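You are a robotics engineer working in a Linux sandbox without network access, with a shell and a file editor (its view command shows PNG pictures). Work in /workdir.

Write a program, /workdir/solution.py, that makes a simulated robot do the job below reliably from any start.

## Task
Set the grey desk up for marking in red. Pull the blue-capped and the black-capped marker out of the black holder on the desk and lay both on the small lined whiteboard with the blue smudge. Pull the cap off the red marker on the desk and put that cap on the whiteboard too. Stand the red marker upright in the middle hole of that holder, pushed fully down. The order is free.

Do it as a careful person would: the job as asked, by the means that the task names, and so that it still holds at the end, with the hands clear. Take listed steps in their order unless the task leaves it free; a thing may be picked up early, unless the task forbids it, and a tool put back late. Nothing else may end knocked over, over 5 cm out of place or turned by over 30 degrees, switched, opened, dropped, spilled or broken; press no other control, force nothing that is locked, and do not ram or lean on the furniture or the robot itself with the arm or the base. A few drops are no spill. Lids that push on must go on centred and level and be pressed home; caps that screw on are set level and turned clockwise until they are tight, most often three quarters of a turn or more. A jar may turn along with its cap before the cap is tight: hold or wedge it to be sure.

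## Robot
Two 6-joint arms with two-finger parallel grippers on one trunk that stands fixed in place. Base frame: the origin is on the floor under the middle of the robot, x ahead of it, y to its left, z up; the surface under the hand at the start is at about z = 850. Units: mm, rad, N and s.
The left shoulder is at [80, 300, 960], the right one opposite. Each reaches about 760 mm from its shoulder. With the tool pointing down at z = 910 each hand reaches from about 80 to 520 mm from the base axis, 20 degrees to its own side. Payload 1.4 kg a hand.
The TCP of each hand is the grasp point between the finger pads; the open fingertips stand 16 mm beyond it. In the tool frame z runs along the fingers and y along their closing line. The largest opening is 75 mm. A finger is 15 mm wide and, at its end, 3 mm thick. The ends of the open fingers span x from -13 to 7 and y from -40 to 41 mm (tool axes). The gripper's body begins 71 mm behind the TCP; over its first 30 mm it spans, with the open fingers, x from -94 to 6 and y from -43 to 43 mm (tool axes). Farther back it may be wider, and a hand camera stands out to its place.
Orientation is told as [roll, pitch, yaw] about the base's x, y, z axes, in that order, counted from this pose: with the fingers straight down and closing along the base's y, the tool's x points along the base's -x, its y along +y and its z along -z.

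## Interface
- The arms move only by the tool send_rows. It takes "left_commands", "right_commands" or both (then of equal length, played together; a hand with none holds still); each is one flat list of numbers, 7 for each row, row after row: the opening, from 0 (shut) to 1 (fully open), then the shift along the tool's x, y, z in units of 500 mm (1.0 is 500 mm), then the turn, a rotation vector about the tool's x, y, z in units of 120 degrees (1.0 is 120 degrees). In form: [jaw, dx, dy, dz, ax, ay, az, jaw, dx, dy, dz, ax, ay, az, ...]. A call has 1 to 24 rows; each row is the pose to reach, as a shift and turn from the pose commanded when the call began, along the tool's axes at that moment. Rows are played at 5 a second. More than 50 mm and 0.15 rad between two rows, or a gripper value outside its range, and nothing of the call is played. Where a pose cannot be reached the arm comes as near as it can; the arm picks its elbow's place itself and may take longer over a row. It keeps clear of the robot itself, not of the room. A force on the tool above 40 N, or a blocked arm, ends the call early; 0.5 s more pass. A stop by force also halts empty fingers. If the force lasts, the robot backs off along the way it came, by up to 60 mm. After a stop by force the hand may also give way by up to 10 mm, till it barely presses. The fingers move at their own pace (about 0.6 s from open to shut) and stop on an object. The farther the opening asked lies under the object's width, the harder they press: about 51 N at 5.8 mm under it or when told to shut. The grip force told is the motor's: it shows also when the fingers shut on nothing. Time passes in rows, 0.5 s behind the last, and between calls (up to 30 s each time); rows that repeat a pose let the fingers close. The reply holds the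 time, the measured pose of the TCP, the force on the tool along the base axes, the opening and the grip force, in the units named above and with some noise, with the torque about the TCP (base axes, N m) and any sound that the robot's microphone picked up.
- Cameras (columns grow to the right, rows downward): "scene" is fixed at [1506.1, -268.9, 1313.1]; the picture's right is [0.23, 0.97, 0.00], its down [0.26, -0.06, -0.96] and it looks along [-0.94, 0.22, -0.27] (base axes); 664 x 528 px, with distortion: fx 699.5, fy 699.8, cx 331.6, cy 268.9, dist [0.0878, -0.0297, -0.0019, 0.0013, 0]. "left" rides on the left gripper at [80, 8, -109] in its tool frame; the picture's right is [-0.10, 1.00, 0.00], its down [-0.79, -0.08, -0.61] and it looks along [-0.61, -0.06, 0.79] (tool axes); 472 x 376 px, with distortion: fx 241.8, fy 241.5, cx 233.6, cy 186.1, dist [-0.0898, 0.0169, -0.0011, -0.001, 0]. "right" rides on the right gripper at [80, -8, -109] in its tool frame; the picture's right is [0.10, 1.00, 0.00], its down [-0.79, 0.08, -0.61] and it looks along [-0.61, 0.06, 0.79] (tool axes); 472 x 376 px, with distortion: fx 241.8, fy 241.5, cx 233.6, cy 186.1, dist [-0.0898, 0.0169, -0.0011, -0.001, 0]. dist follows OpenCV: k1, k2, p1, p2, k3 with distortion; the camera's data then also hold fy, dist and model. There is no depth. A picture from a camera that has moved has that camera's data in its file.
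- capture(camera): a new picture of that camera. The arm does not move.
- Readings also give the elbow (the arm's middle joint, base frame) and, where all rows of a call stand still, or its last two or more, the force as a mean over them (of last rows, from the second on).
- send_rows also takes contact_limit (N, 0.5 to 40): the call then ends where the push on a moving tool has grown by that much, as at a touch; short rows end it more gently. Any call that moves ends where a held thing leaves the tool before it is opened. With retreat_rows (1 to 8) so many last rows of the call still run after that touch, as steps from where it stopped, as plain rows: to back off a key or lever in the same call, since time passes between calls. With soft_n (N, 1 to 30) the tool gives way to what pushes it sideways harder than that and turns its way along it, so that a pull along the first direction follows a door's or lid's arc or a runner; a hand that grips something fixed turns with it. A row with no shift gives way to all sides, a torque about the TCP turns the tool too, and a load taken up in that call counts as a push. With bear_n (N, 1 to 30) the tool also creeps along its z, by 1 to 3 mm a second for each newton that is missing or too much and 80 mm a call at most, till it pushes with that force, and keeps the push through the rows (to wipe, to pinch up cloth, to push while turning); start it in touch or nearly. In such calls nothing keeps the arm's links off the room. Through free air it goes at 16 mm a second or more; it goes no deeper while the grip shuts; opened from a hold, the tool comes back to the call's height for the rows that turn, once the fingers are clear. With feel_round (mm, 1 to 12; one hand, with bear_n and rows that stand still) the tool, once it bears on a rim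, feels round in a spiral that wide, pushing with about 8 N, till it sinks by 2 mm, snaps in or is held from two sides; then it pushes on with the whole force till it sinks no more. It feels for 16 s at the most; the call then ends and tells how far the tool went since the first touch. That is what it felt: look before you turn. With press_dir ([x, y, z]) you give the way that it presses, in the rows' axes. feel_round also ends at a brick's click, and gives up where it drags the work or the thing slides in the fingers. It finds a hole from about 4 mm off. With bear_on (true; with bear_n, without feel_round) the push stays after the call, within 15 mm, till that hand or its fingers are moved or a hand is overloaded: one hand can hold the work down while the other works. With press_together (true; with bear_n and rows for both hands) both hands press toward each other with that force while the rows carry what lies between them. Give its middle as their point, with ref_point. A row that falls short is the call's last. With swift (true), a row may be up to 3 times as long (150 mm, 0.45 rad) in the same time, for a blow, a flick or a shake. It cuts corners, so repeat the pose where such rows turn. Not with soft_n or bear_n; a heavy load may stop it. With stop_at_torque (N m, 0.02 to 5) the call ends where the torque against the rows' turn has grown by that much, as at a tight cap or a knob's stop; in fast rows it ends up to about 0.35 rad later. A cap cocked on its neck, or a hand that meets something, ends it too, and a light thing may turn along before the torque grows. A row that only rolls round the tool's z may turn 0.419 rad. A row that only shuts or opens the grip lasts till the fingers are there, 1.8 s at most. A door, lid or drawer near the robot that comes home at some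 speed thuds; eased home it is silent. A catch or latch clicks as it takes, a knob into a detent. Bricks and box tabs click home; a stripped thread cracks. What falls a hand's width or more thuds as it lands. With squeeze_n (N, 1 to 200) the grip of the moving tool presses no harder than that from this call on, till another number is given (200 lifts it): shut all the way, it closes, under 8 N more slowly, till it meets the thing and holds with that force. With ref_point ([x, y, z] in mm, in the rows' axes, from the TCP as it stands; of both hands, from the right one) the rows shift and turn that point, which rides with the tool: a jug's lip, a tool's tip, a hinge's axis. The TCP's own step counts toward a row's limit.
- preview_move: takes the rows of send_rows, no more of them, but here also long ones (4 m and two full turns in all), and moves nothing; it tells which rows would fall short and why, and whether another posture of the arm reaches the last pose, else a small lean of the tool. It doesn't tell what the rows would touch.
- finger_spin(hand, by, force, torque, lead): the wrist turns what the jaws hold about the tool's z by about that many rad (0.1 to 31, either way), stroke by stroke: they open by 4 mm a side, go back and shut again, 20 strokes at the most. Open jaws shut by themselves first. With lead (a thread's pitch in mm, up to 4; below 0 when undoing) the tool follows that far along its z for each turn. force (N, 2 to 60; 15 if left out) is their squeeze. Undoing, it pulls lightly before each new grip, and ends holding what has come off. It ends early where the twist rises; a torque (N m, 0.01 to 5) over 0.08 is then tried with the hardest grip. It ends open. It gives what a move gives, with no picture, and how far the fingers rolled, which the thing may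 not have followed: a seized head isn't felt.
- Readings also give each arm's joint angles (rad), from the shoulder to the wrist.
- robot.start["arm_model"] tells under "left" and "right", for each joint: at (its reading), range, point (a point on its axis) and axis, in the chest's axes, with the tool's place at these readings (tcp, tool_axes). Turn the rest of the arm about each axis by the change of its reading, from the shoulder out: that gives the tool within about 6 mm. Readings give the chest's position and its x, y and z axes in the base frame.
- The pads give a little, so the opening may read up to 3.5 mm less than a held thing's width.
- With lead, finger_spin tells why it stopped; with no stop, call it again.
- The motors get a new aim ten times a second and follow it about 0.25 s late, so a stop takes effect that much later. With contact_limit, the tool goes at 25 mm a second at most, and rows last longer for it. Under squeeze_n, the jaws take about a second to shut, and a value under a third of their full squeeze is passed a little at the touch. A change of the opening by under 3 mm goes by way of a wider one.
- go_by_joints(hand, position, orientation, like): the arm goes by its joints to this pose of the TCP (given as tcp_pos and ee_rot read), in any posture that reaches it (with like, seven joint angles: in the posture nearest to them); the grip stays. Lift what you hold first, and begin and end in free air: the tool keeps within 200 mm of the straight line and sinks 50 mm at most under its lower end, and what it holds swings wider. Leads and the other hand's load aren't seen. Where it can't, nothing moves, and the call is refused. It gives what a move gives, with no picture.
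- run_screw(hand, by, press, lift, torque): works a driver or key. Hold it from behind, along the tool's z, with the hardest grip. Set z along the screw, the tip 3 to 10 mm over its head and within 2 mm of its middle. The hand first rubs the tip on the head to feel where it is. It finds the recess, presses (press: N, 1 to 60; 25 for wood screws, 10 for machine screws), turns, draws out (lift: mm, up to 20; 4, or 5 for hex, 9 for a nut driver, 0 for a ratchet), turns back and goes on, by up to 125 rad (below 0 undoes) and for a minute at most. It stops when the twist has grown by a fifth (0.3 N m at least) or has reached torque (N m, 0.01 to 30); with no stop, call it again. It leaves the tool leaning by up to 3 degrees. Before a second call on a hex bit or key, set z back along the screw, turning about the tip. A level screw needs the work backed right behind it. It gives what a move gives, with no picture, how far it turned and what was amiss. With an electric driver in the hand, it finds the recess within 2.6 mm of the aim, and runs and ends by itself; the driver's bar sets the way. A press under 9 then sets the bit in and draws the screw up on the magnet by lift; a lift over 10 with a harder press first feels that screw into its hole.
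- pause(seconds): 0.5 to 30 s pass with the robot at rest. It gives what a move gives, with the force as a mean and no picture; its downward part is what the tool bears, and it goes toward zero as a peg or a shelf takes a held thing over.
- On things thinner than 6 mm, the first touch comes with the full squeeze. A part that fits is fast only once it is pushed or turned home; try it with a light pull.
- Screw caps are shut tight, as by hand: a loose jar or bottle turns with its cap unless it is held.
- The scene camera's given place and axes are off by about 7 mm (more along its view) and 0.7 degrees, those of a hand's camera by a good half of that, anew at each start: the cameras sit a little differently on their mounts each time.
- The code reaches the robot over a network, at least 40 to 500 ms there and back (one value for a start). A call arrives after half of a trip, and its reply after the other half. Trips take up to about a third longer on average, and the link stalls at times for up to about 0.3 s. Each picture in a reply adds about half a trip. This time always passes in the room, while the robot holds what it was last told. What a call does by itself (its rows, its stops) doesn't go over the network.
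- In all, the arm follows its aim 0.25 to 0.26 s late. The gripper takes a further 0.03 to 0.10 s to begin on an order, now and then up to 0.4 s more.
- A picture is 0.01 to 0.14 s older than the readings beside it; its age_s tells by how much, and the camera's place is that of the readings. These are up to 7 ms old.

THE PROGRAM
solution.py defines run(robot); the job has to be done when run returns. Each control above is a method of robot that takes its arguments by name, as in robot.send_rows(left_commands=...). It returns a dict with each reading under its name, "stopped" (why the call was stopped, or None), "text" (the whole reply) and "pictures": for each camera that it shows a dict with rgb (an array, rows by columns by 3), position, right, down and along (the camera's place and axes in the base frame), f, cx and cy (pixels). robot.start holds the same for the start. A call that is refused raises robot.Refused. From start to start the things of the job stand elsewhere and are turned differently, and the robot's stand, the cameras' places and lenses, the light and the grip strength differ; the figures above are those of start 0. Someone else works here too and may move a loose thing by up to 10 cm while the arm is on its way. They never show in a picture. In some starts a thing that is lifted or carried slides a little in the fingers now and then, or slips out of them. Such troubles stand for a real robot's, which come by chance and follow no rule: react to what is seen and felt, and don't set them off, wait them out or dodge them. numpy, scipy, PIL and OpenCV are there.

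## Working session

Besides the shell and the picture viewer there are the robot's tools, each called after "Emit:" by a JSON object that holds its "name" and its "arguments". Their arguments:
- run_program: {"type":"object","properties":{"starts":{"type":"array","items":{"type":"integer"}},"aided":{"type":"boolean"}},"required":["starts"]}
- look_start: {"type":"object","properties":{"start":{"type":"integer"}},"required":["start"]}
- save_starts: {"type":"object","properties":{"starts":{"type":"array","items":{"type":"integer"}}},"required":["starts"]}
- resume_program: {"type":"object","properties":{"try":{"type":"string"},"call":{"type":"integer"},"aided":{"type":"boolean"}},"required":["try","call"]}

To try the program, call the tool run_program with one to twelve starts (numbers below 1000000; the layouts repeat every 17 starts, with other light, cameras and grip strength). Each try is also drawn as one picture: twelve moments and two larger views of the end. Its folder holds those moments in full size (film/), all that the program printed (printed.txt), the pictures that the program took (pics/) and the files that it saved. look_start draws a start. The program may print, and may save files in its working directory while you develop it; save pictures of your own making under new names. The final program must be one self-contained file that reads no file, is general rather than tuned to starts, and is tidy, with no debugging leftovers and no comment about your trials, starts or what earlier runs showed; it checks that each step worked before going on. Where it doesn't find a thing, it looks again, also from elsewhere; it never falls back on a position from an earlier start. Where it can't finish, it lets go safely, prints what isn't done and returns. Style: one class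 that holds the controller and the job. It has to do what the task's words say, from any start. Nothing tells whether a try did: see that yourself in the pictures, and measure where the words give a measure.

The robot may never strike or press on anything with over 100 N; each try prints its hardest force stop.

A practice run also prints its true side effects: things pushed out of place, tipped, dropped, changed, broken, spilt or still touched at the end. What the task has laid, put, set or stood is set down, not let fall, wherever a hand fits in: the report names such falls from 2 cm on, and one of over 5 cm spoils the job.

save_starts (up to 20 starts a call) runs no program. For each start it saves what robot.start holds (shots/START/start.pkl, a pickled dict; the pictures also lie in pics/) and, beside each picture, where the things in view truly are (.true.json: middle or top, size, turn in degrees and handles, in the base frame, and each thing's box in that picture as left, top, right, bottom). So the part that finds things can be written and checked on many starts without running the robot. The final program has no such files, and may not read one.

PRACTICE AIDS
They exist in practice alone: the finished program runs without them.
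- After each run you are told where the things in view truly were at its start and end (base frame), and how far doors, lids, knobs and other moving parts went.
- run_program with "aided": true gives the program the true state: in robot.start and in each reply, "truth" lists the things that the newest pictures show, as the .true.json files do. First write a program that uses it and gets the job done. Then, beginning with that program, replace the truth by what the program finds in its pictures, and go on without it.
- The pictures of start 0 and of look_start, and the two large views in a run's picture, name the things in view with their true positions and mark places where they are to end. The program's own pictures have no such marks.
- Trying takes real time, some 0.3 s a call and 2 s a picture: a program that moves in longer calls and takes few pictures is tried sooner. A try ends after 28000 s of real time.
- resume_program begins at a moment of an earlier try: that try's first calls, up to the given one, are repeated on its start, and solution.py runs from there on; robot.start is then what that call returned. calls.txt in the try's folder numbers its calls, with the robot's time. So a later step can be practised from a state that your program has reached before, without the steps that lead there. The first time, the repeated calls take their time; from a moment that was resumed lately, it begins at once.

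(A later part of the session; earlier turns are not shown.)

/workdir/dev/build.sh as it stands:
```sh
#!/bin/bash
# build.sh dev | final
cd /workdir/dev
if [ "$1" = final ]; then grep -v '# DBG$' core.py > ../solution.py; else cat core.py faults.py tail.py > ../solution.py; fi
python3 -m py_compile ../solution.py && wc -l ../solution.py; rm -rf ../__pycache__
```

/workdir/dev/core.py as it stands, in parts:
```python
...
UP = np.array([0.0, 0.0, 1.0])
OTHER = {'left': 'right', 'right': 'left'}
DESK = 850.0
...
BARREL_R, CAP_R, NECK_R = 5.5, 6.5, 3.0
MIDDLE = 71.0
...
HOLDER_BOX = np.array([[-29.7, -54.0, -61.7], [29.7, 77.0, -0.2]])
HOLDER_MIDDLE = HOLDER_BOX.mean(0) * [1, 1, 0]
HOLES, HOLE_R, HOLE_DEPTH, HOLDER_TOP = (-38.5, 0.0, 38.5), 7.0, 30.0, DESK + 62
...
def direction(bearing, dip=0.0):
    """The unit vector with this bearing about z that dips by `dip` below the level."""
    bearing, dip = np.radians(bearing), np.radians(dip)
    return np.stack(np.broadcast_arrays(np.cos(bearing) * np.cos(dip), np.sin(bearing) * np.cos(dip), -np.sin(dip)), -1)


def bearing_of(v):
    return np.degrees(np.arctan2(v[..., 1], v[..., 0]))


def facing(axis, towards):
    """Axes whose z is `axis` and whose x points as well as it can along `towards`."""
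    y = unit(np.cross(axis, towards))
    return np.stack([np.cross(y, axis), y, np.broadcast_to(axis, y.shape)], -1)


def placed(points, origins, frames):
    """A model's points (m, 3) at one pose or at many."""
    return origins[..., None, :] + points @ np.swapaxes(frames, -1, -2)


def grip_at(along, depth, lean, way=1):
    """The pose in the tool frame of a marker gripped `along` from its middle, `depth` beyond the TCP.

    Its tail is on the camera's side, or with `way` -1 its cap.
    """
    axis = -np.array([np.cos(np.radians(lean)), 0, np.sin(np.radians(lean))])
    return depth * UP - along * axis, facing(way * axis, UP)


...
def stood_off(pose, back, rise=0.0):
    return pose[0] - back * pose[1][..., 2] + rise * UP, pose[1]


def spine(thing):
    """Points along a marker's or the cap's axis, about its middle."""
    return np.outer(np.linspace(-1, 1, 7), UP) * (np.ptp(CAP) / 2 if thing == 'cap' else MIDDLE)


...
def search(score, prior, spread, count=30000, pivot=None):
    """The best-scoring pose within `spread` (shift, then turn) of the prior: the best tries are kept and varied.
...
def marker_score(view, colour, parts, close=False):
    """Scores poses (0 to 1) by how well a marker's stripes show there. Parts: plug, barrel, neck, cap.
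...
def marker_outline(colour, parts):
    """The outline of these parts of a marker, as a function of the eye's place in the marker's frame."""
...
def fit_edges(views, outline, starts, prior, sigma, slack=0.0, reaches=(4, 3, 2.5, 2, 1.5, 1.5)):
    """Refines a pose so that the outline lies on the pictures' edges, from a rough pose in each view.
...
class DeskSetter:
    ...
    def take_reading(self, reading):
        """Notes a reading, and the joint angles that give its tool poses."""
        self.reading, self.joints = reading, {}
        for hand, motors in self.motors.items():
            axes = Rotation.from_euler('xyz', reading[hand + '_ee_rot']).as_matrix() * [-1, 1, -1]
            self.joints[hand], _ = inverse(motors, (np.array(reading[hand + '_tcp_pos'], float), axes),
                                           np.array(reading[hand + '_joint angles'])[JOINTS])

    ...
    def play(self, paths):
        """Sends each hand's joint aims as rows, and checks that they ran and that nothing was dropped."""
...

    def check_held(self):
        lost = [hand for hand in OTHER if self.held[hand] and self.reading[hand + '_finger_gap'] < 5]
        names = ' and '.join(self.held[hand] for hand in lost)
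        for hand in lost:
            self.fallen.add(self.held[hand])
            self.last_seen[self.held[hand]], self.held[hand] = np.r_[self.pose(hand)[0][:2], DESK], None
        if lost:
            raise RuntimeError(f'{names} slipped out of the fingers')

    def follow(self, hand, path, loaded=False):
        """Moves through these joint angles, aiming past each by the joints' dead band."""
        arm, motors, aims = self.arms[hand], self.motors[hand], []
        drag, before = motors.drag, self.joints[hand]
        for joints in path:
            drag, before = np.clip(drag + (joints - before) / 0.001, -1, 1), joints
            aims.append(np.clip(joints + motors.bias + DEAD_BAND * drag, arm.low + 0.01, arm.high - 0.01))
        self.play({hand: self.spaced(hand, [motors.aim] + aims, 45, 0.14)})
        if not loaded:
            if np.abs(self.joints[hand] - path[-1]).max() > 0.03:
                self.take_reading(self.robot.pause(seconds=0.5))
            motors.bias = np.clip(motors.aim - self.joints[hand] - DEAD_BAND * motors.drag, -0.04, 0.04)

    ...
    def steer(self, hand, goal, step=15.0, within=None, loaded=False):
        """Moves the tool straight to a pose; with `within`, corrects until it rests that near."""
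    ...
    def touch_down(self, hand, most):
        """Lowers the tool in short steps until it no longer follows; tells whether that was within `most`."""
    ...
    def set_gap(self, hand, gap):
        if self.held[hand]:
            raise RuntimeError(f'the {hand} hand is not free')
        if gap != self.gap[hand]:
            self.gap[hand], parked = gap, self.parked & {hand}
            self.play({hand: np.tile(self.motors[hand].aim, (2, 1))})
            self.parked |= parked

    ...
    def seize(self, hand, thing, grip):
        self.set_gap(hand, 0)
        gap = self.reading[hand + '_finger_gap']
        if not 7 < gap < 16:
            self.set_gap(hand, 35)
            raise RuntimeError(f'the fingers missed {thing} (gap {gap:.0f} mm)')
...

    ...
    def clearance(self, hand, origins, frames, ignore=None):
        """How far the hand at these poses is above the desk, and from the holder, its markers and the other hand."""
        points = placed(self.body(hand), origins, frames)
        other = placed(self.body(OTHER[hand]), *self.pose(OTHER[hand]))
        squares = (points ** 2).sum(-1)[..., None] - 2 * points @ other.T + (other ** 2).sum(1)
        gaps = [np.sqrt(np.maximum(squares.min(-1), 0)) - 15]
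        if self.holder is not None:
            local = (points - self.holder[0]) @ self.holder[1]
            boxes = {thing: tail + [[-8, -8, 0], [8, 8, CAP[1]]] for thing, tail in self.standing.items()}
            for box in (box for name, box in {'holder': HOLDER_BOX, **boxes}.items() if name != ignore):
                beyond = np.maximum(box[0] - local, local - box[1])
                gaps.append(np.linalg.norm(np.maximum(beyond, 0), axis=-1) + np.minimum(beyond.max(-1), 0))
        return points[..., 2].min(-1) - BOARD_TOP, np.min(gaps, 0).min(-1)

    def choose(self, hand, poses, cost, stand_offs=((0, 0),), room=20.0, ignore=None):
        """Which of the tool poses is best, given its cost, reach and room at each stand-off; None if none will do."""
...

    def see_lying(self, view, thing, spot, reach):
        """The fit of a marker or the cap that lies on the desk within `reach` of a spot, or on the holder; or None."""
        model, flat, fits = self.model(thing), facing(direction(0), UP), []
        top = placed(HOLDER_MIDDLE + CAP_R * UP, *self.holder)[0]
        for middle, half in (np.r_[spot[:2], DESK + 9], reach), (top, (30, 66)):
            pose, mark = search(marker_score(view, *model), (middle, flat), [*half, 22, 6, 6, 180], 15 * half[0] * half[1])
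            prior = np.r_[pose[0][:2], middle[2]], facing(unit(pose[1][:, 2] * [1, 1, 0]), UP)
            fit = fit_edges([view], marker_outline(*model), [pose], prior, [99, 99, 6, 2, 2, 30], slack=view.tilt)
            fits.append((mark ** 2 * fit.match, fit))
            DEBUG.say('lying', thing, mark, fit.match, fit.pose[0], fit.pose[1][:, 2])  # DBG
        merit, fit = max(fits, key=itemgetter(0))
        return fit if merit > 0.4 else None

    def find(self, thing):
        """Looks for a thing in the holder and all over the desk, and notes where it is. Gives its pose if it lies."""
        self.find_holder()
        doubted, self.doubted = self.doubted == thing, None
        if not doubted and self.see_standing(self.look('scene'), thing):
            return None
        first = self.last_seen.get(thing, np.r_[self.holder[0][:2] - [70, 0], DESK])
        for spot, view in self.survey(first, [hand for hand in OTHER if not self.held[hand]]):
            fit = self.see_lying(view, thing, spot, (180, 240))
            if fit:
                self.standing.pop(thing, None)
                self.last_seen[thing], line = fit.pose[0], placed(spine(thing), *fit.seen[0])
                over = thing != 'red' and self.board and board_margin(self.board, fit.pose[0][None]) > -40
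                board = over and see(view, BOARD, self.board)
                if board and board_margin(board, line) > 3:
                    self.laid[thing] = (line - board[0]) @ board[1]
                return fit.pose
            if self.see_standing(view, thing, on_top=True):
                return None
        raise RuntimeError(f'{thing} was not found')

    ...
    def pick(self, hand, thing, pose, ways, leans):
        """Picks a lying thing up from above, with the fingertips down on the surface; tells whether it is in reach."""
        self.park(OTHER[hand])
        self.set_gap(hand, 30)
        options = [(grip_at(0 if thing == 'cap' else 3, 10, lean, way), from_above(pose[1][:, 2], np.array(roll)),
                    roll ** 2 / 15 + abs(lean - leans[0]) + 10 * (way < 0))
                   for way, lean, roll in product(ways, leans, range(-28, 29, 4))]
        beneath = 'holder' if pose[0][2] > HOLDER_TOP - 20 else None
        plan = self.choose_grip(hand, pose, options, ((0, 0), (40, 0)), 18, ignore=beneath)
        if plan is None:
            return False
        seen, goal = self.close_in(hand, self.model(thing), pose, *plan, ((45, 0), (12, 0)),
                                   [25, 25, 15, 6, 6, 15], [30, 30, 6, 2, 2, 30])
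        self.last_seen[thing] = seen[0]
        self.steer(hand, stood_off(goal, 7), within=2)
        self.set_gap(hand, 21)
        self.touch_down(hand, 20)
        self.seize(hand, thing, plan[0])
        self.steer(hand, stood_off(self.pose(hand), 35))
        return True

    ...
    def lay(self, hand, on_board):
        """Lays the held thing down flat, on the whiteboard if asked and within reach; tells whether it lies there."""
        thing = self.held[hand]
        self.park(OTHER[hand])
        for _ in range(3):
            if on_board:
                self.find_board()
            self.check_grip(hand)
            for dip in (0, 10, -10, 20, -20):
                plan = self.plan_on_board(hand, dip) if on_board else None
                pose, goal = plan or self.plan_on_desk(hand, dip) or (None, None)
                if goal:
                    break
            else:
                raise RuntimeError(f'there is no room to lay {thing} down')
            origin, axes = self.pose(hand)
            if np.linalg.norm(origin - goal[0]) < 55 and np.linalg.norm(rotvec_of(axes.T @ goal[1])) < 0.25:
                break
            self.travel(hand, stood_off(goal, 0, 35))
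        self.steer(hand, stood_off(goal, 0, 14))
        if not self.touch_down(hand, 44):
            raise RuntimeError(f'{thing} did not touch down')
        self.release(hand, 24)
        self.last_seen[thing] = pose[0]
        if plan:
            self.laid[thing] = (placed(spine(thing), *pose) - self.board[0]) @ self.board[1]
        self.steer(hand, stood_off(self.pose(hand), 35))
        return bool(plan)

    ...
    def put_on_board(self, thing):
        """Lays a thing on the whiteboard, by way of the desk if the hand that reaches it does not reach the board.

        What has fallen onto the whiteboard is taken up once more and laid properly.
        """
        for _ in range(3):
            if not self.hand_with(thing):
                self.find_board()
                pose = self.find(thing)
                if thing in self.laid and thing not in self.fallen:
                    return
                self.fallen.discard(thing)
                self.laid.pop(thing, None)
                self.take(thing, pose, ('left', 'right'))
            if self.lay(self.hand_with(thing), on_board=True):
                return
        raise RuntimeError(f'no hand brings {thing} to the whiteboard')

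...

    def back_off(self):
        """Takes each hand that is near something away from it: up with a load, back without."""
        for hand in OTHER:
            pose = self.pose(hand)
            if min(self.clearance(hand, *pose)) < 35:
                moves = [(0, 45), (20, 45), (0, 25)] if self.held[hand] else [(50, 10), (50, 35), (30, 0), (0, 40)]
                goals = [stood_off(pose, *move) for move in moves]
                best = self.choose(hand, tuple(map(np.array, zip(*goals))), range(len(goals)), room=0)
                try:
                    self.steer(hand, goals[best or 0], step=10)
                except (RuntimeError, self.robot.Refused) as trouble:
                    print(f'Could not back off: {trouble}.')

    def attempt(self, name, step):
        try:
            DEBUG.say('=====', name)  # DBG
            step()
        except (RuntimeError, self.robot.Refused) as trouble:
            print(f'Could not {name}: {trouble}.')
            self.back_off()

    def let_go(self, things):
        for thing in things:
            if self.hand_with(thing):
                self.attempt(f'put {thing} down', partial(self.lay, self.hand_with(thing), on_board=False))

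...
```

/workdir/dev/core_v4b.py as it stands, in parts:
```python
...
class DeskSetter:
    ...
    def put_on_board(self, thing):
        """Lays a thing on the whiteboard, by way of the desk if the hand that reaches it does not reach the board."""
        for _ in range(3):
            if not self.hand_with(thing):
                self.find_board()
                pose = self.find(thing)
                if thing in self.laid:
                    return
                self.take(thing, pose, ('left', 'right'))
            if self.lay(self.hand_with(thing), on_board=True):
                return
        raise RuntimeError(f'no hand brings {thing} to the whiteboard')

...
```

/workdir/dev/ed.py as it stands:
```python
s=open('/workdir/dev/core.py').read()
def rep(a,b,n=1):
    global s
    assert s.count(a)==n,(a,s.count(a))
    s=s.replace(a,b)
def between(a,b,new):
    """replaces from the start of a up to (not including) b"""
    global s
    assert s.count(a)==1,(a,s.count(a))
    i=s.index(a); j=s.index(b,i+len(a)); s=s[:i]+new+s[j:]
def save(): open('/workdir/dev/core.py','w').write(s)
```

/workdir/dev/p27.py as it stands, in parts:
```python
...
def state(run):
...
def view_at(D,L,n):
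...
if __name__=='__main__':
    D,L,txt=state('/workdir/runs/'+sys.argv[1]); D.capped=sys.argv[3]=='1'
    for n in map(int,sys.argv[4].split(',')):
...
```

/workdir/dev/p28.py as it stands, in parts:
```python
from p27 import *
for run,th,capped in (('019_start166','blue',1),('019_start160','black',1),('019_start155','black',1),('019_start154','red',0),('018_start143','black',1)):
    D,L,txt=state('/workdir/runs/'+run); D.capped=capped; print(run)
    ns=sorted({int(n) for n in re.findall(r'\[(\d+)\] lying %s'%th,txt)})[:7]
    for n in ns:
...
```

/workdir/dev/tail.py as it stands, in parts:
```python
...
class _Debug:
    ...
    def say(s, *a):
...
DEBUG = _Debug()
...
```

```bash
cd /workdir/dev && cp core.py core_v8.py && python3 - <<'E'
from ed import *
import ed
# a stop while resting
rep("""                self.take_reading(self.robot.pause(seconds=0.5))
""","""                self.rest(hand)
""")
rep("""    def check_held(self):
""","""    def rest(self, hand):
        self.play({hand: np.tile(self.motors[hand].aim, (2, 1))})

    def check_held(self):
""")
rep("""            self.play({hand: np.tile(self.motors[hand].aim, (2, 1))})
            self.parked |= parked""","""            self.rest(hand)
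            self.parked |= parked""")
# emptied hand opens and backs off
between("    def back_off(self):","    def attempt(",'''    def back_off(self, hand):
        """Takes a hand that is near something away from it: up with a load, back without.

        Fingers that have lost their load open first, as they may still pinch its tip.
        """
        pose, emptied = self.pose(hand), self.gap[hand] == 0 and not self.held[hand]
        if emptied:
            self.set_gap(hand, 35)
        if emptied or min(self.clearance(hand, *pose)) < 35:
            moves = [(0, 45), (20, 45), (0, 25)] if self.held[hand] else [(50, 10), (50, 35), (30, 0), (0, 40)]
            goals = [stood_off(pose, *move) for move in moves]
            best = self.choose(hand, tuple(map(np.array, zip(*goals))), range(len(goals)), room=0)
            self.steer(hand, goals[best or 0], step=10)

''')
rep("""            print(f'Could not {name}: {trouble}.')
            self.back_off()
""","""            print(f'Could not {name}: {trouble}.')
            for hand in OTHER:
                try:
                    self.back_off(hand)
                except (RuntimeError, self.robot.Refused) as further:
                    print(f'Could not back off: {further}.')
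""")
# leaning markers
between("    def see_lying(","    def find(self, thing)",'''    def see_lying(self, view, thing, spot, reach):
        """The fit of a marker or the cap that lies on the desk within `reach` of a spot, or on the holder; or None.

        A marker that has fallen may also lean on the holder.
        """
        model, top, fits = self.model(thing), placed(HOLDER_MIDDLE, *self.holder)[0], []
        places = [(spot, reach, DESK + 9, 0), (top, (30, 66), HOLDER_TOP + CAP_R, 0)]
        if thing in self.fallen - {'cap'}:
            places += [(top, (110, 140), DESK + CAP_R + MIDDLE * abs(direction(0, dip)[2]), dip) for dip in (-48, -31, 31, 48)]
        for middle, half, height, dip in places:
            pose, mark = search(marker_score(view, *model), (np.r_[middle[:2], height], facing(direction(0, dip), UP)),
                                [*half, 22, 6, 6, 180], 15 * half[0] * half[1])
            prior = np.r_[pose[0][:2], height], facing(direction(bearing_of(pose[1][:, 2]), dip), UP)
            fit = fit_edges([view], marker_outline(*model), [pose], prior, [99, 99, 6, 2, 2, 30], slack=view.tilt)
            line = (placed(spine(thing), *fit.pose) - self.holder[0]) @ self.holder[1]
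            propped = outside(HOLDER_BOX, line[line[:, 2].argsort()[3:]]).min() < 20
            fits.append((mark ** 2 * fit.match * (0.9 * propped if dip else 1), fit))
            DEBUG.say('lying', thing, mark, fit.match, fit.pose[0], fit.pose[1][:, 2], dip, propped)  # DBG
        merit, fit = max(fits, key=itemgetter(0))
        return fit if merit > 0.4 else None

''')
rep("""            for box in (box for name, box in {'holder': HOLDER_BOX, **boxes}.items() if name != ignore):
                beyond = np.maximum(box[0] - local, local - box[1])
                gaps.append(np.linalg.norm(np.maximum(beyond, 0), axis=-1) + np.minimum(beyond.max(-1), 0))
""","""            gaps += [outside(box, local) for name, box in {'holder': HOLDER_BOX, **boxes}.items() if name != ignore]
""")
rep('''def grip_at(''','''def outside(box, points):
    """How far points lie outside a box that is given by its lowest and highest corner; below 0 inside it."""
    beyond = np.maximum(box[0] - points, points - box[1])
    return np.linalg.norm(np.maximum(beyond, 0), axis=-1) + np.minimum(beyond.max(-1), 0)


def grip_at(''')
rep("""        beneath = 'holder' if pose[0][2] > HOLDER_TOP - 20 else None
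""","""        flat = abs(pose[1][2, 2]) < 0.25
        beneath = 'holder' if flat and pose[0][2] > HOLDER_TOP - 20 else None
""")
rep("""[25, 25, 15, 6, 6, 15], [30, 30, 6, 2, 2, 30])""","""[25, 25, 15, 6, 6, 15], [30, 30, 6, 2, 2, 30] if flat else [30, 30, 12, 5, 5, 30])""")
rep("""        self.touch_down(hand, 20)
        self.seize(""","""        self.touch_down(hand, 20 if flat else 8)
        self.seize(""")
rep("""                if thing in self.laid and thing not in self.fallen:
                    return
                self.fallen.discard(thing)
                self.laid.pop(thing, None)
""","""                if thing in self.laid:
                    if thing not in self.fallen:
                        return
                    self.fallen.remove(thing)
                    del self.laid[thing]
""")
rep("""        self.last_seen[thing] = pose[0]
        if plan:""","""        self.last_seen[thing] = pose[0]
        self.fallen.discard(thing)
        if plan:""")
save()
E
cat > p30.py <<'E'
from p27 import *
import io,time
for run,th,capped in (('021_start205','red',0),('019_start154','red',0),('021_start208','black',1),('021_start217','blue',1),('021_start206','black',1),('021_start206','red',1),('021_start210','red',1),('021_start210','blue',1),('021_start212','red',0),('021_start208','red',0),('021_start217','red',0)):
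    D,L,txt=state('/workdir/runs/'+run); D.capped=capped; D.fallen={th}
    i=txt.index(': %s slipped'%th); print(run,th,re.findall(r'T %s marker (.*)'%th,txt[:i])[-1])
    ns=sorted({int(n) for n in re.findall(r'\[(\d+)\] lying %s'%th,txt[i:])})[:6 if '205' in run or '154' in run else 1]
    for n in ns:
        DEBUG.n=n; out=DEBUG.out; t0=time.process_time()
        DEBUG.out=io.StringIO(); r=D.see_lying(view_at(D,L,n),th,D.holder[0]-[60,-30,0],(180,240)); t=DEBUG.out.getvalue().split('\n'); DEBUG.out=out
        print('  ',n,None if r is None else (r.pose[0].round(0),r.pose[1][:,2].round(2)),[ '%.2f%s'%(float(l.split()[3])**2*float(l.split()[4]),l.split()[-1][0]) for l in t if 'lying' in l],round(time.process_time()-t0,1))
E
python3 p30.py
```

```text
021_start205 red [505.0, -130.0, 884.0] yaw -73.0 tilt 64
   124 (array([ 523., -120.,  883.]), array([0.84, 0.04, 0.55])) ['0.37T', '0.48T', '0.66F', '0.59T', '0.52T', '0.47T'] 3.2
   128 (array([ 510., -130.,  892.]), array([0.85, 0.09, 0.51])) ['0.31F', '0.05T', '0.54F', '0.61T', '0.24F', '0.25F'] 3.0
   132 (array([ 509., -131.,  892.]), array([0.85, 0.09, 0.51])) ['0.40F', '0.09T', '0.58F', '0.67T', '0.24F', '0.11T'] 3.1
   134 (array([ 522., -126.,  884.]), array([0.84, 0.1 , 0.53])) ['0.31T', '0.13T', '0.77T', '0.87T', '0.53T', '0.47T'] 2.9
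   136 (array([ 508., -140.,  893.]), array([0.86, 0.05, 0.51])) ['0.39F', '0.05T', '0.61F', '0.69T', '0.04F', '0.30F'] 3.1
   139 None ['0.24T', '0.07T', '0.42F', '0.72F', '0.19F', '0.12T'] 2.8
019_start154 red [507.0, -127.0, 885.0] yaw 144.0 tilt 62
   127 (array([ 525., -128.,  884.]), array([0.85, 0.06, 0.53])) ['0.24T', '0.10T', '0.70F', '0.71T', '0.33T', '0.32T'] 2.7
   133 (array([ 520., -130.,  886.]), array([0.83, 0.14, 0.54])) ['0.43F', '0.11T', '0.79F', '0.75T', '0.16T', '0.21T'] 2.5
   139 (array([ 520., -132.,  886.]), array([0.84, 0.08, 0.53])) ['0.24T', '0.20T', '0.71F', '0.65T', '0.11T', '0.19F'] 2.4
   142 (array([ 516., -134.,  887.]), array([0.83, 0.19, 0.53])) ['0.17T', '0.15T', '0.76F', '0.69T', '0.34T', '0.14T'] 2.6
   145 (array([ 526., -133.,  884.]), array([0.84, 0.06, 0.53])) ['0.25T', '0.00T', '0.73F', '0.72T', '0.00F', '0.00T'] 2.4
   147 (array([ 514., -130.,  892.]), array([0.86, 0.07, 0.51])) ['0.19T', '0.09T', '0.59F', '0.68T', '0.24F', '0.21T'] 2.4
021_start208 black [551.0, 141.0, 861.0] yaw 162.0 tilt 89
   71 (array([552., 138., 858.]), array([-0.32, -0.95,  0.02])) ['0.76F', '0.19T', '0.23F', '0.18F', '0.16F', '0.10F'] 3.1
021_start217 blue [434.0, 88.0, 856.0] yaw 5.0 tilt 89
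   41 (array([430.,  89., 860.]), array([-0.12,  0.99,  0.04])) ['0.64F', '0.00T', '0.09F', '0.08F', '0.05F', '0.01F'] 2.2
021_start206 black [347.0, 22.0, 856.0] yaw 119.0 tilt 89
   71 (array([351.,  29., 856.]), array([ 0.87,  0.49, -0.03])) ['0.49F', '0.11T', '0.19F', '0.13F', '0.13F', '0.10T'] 3.2
021_start206 red [488.0, 19.0, 856.0] yaw -14.0 tilt 89
   123 (array([490.,  24., 860.]), array([0.21, 0.98, 0.  ])) ['0.70F', '0.03T', '0.37F', '0.12T', '0.17F', '0.23F'] 2.3
021_start210 red [454.0, 81.0, 861.0] yaw 5.0 tilt 89
   125 (array([458.,  87., 860.]), array([-0.1 ,  0.99,  0.02])) ['0.53F', '0.00T', '0.36F', '0.11T', '0.07F', '0.08F'] 2.3
021_start210 blue [562.0, 73.0, 860.0] yaw -157.0 tilt 90
   44 (array([565.,  69., 858.]), array([ 0.38, -0.93,  0.01])) ['0.40T', '0.27T', '0.25F', '0.43T', '0.39F', '0.38F'] 2.2
021_start212 red [591.0, -218.0, 855.0] yaw -77.0 tilt 90
   127 (array([ 600., -218.,  854.]), array([0.97, 0.23, 0.01])) ['0.69F', '0.10T', '0.00F', '0.19F', '0.19F', '0.25F'] 2.3
021_start208 red [594.0, -210.0, 855.0] yaw 114.0 tilt 90
   152 (array([ 606., -211.,  854.]), array([0.91, 0.42, 0.02])) ['0.63F', '0.02T', '0.19F', '0.15F', '0.17F', '0.12F'] 2.2
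021_start217 red [538.0, -190.0, 855.0] yaw 118.0 tilt 90
   149 (array([ 545., -189.,  855.]), array([0.88, 0.48, 0.01])) ['0.54F', '0.00T', '0.23F', '0.19F', '0.08F', '0.18F'] 2.2
```

```bash
cd /workdir/dev && python3 - <<'E'
from ed import *
rep("for dip in (-48, -31, 31, 48)]","for dip in (-46, -29, 29, 46)]")
rep("(0.9 * propped if dip else 1)","(0.85 * propped if dip else 1)")
save()
E
cat > faults.py <<'E'
FAULTS = {
 1: [('open red', 'park', 0, 0.5)],
 7: [('open red', 'stand_red steer', 0, 0.9)],
 0: [('black', 'pull steer', 1, 0.1), ('red', 'pick steer', 0, 0.6)],
 2: [('blue', 'pull steer', 0, 0.95), ('open red', 'park', 0, 0.3)],
 5: [('blue', 'lay travel', 0, 0.2), ('open red', 'stand_red travel', 0, 0.9)],
 6: [('cap', 'lay travel', 0, 0.2), ('open red', 'stand_red steer', 0, 0.2)],
 9: [('black', 'pull steer', 1, 0.7), ('red', 'uncap travel', 0, 0.15)],
 10: [('blue', 'pull steer', 1, 0.4), ('open red', 'park', 0, 0.7)],
 11: [('black', 'lay travel', 0, 0.35), ('open red', 'stand_red travel', 0, 0.7)],
 14: [('blue', 'lay travel', 0, 0.1), ('red', 'uncap travel', 0, 0.8)],
}
E
./build.sh dev
```

```text
1496 ../solution.py
```

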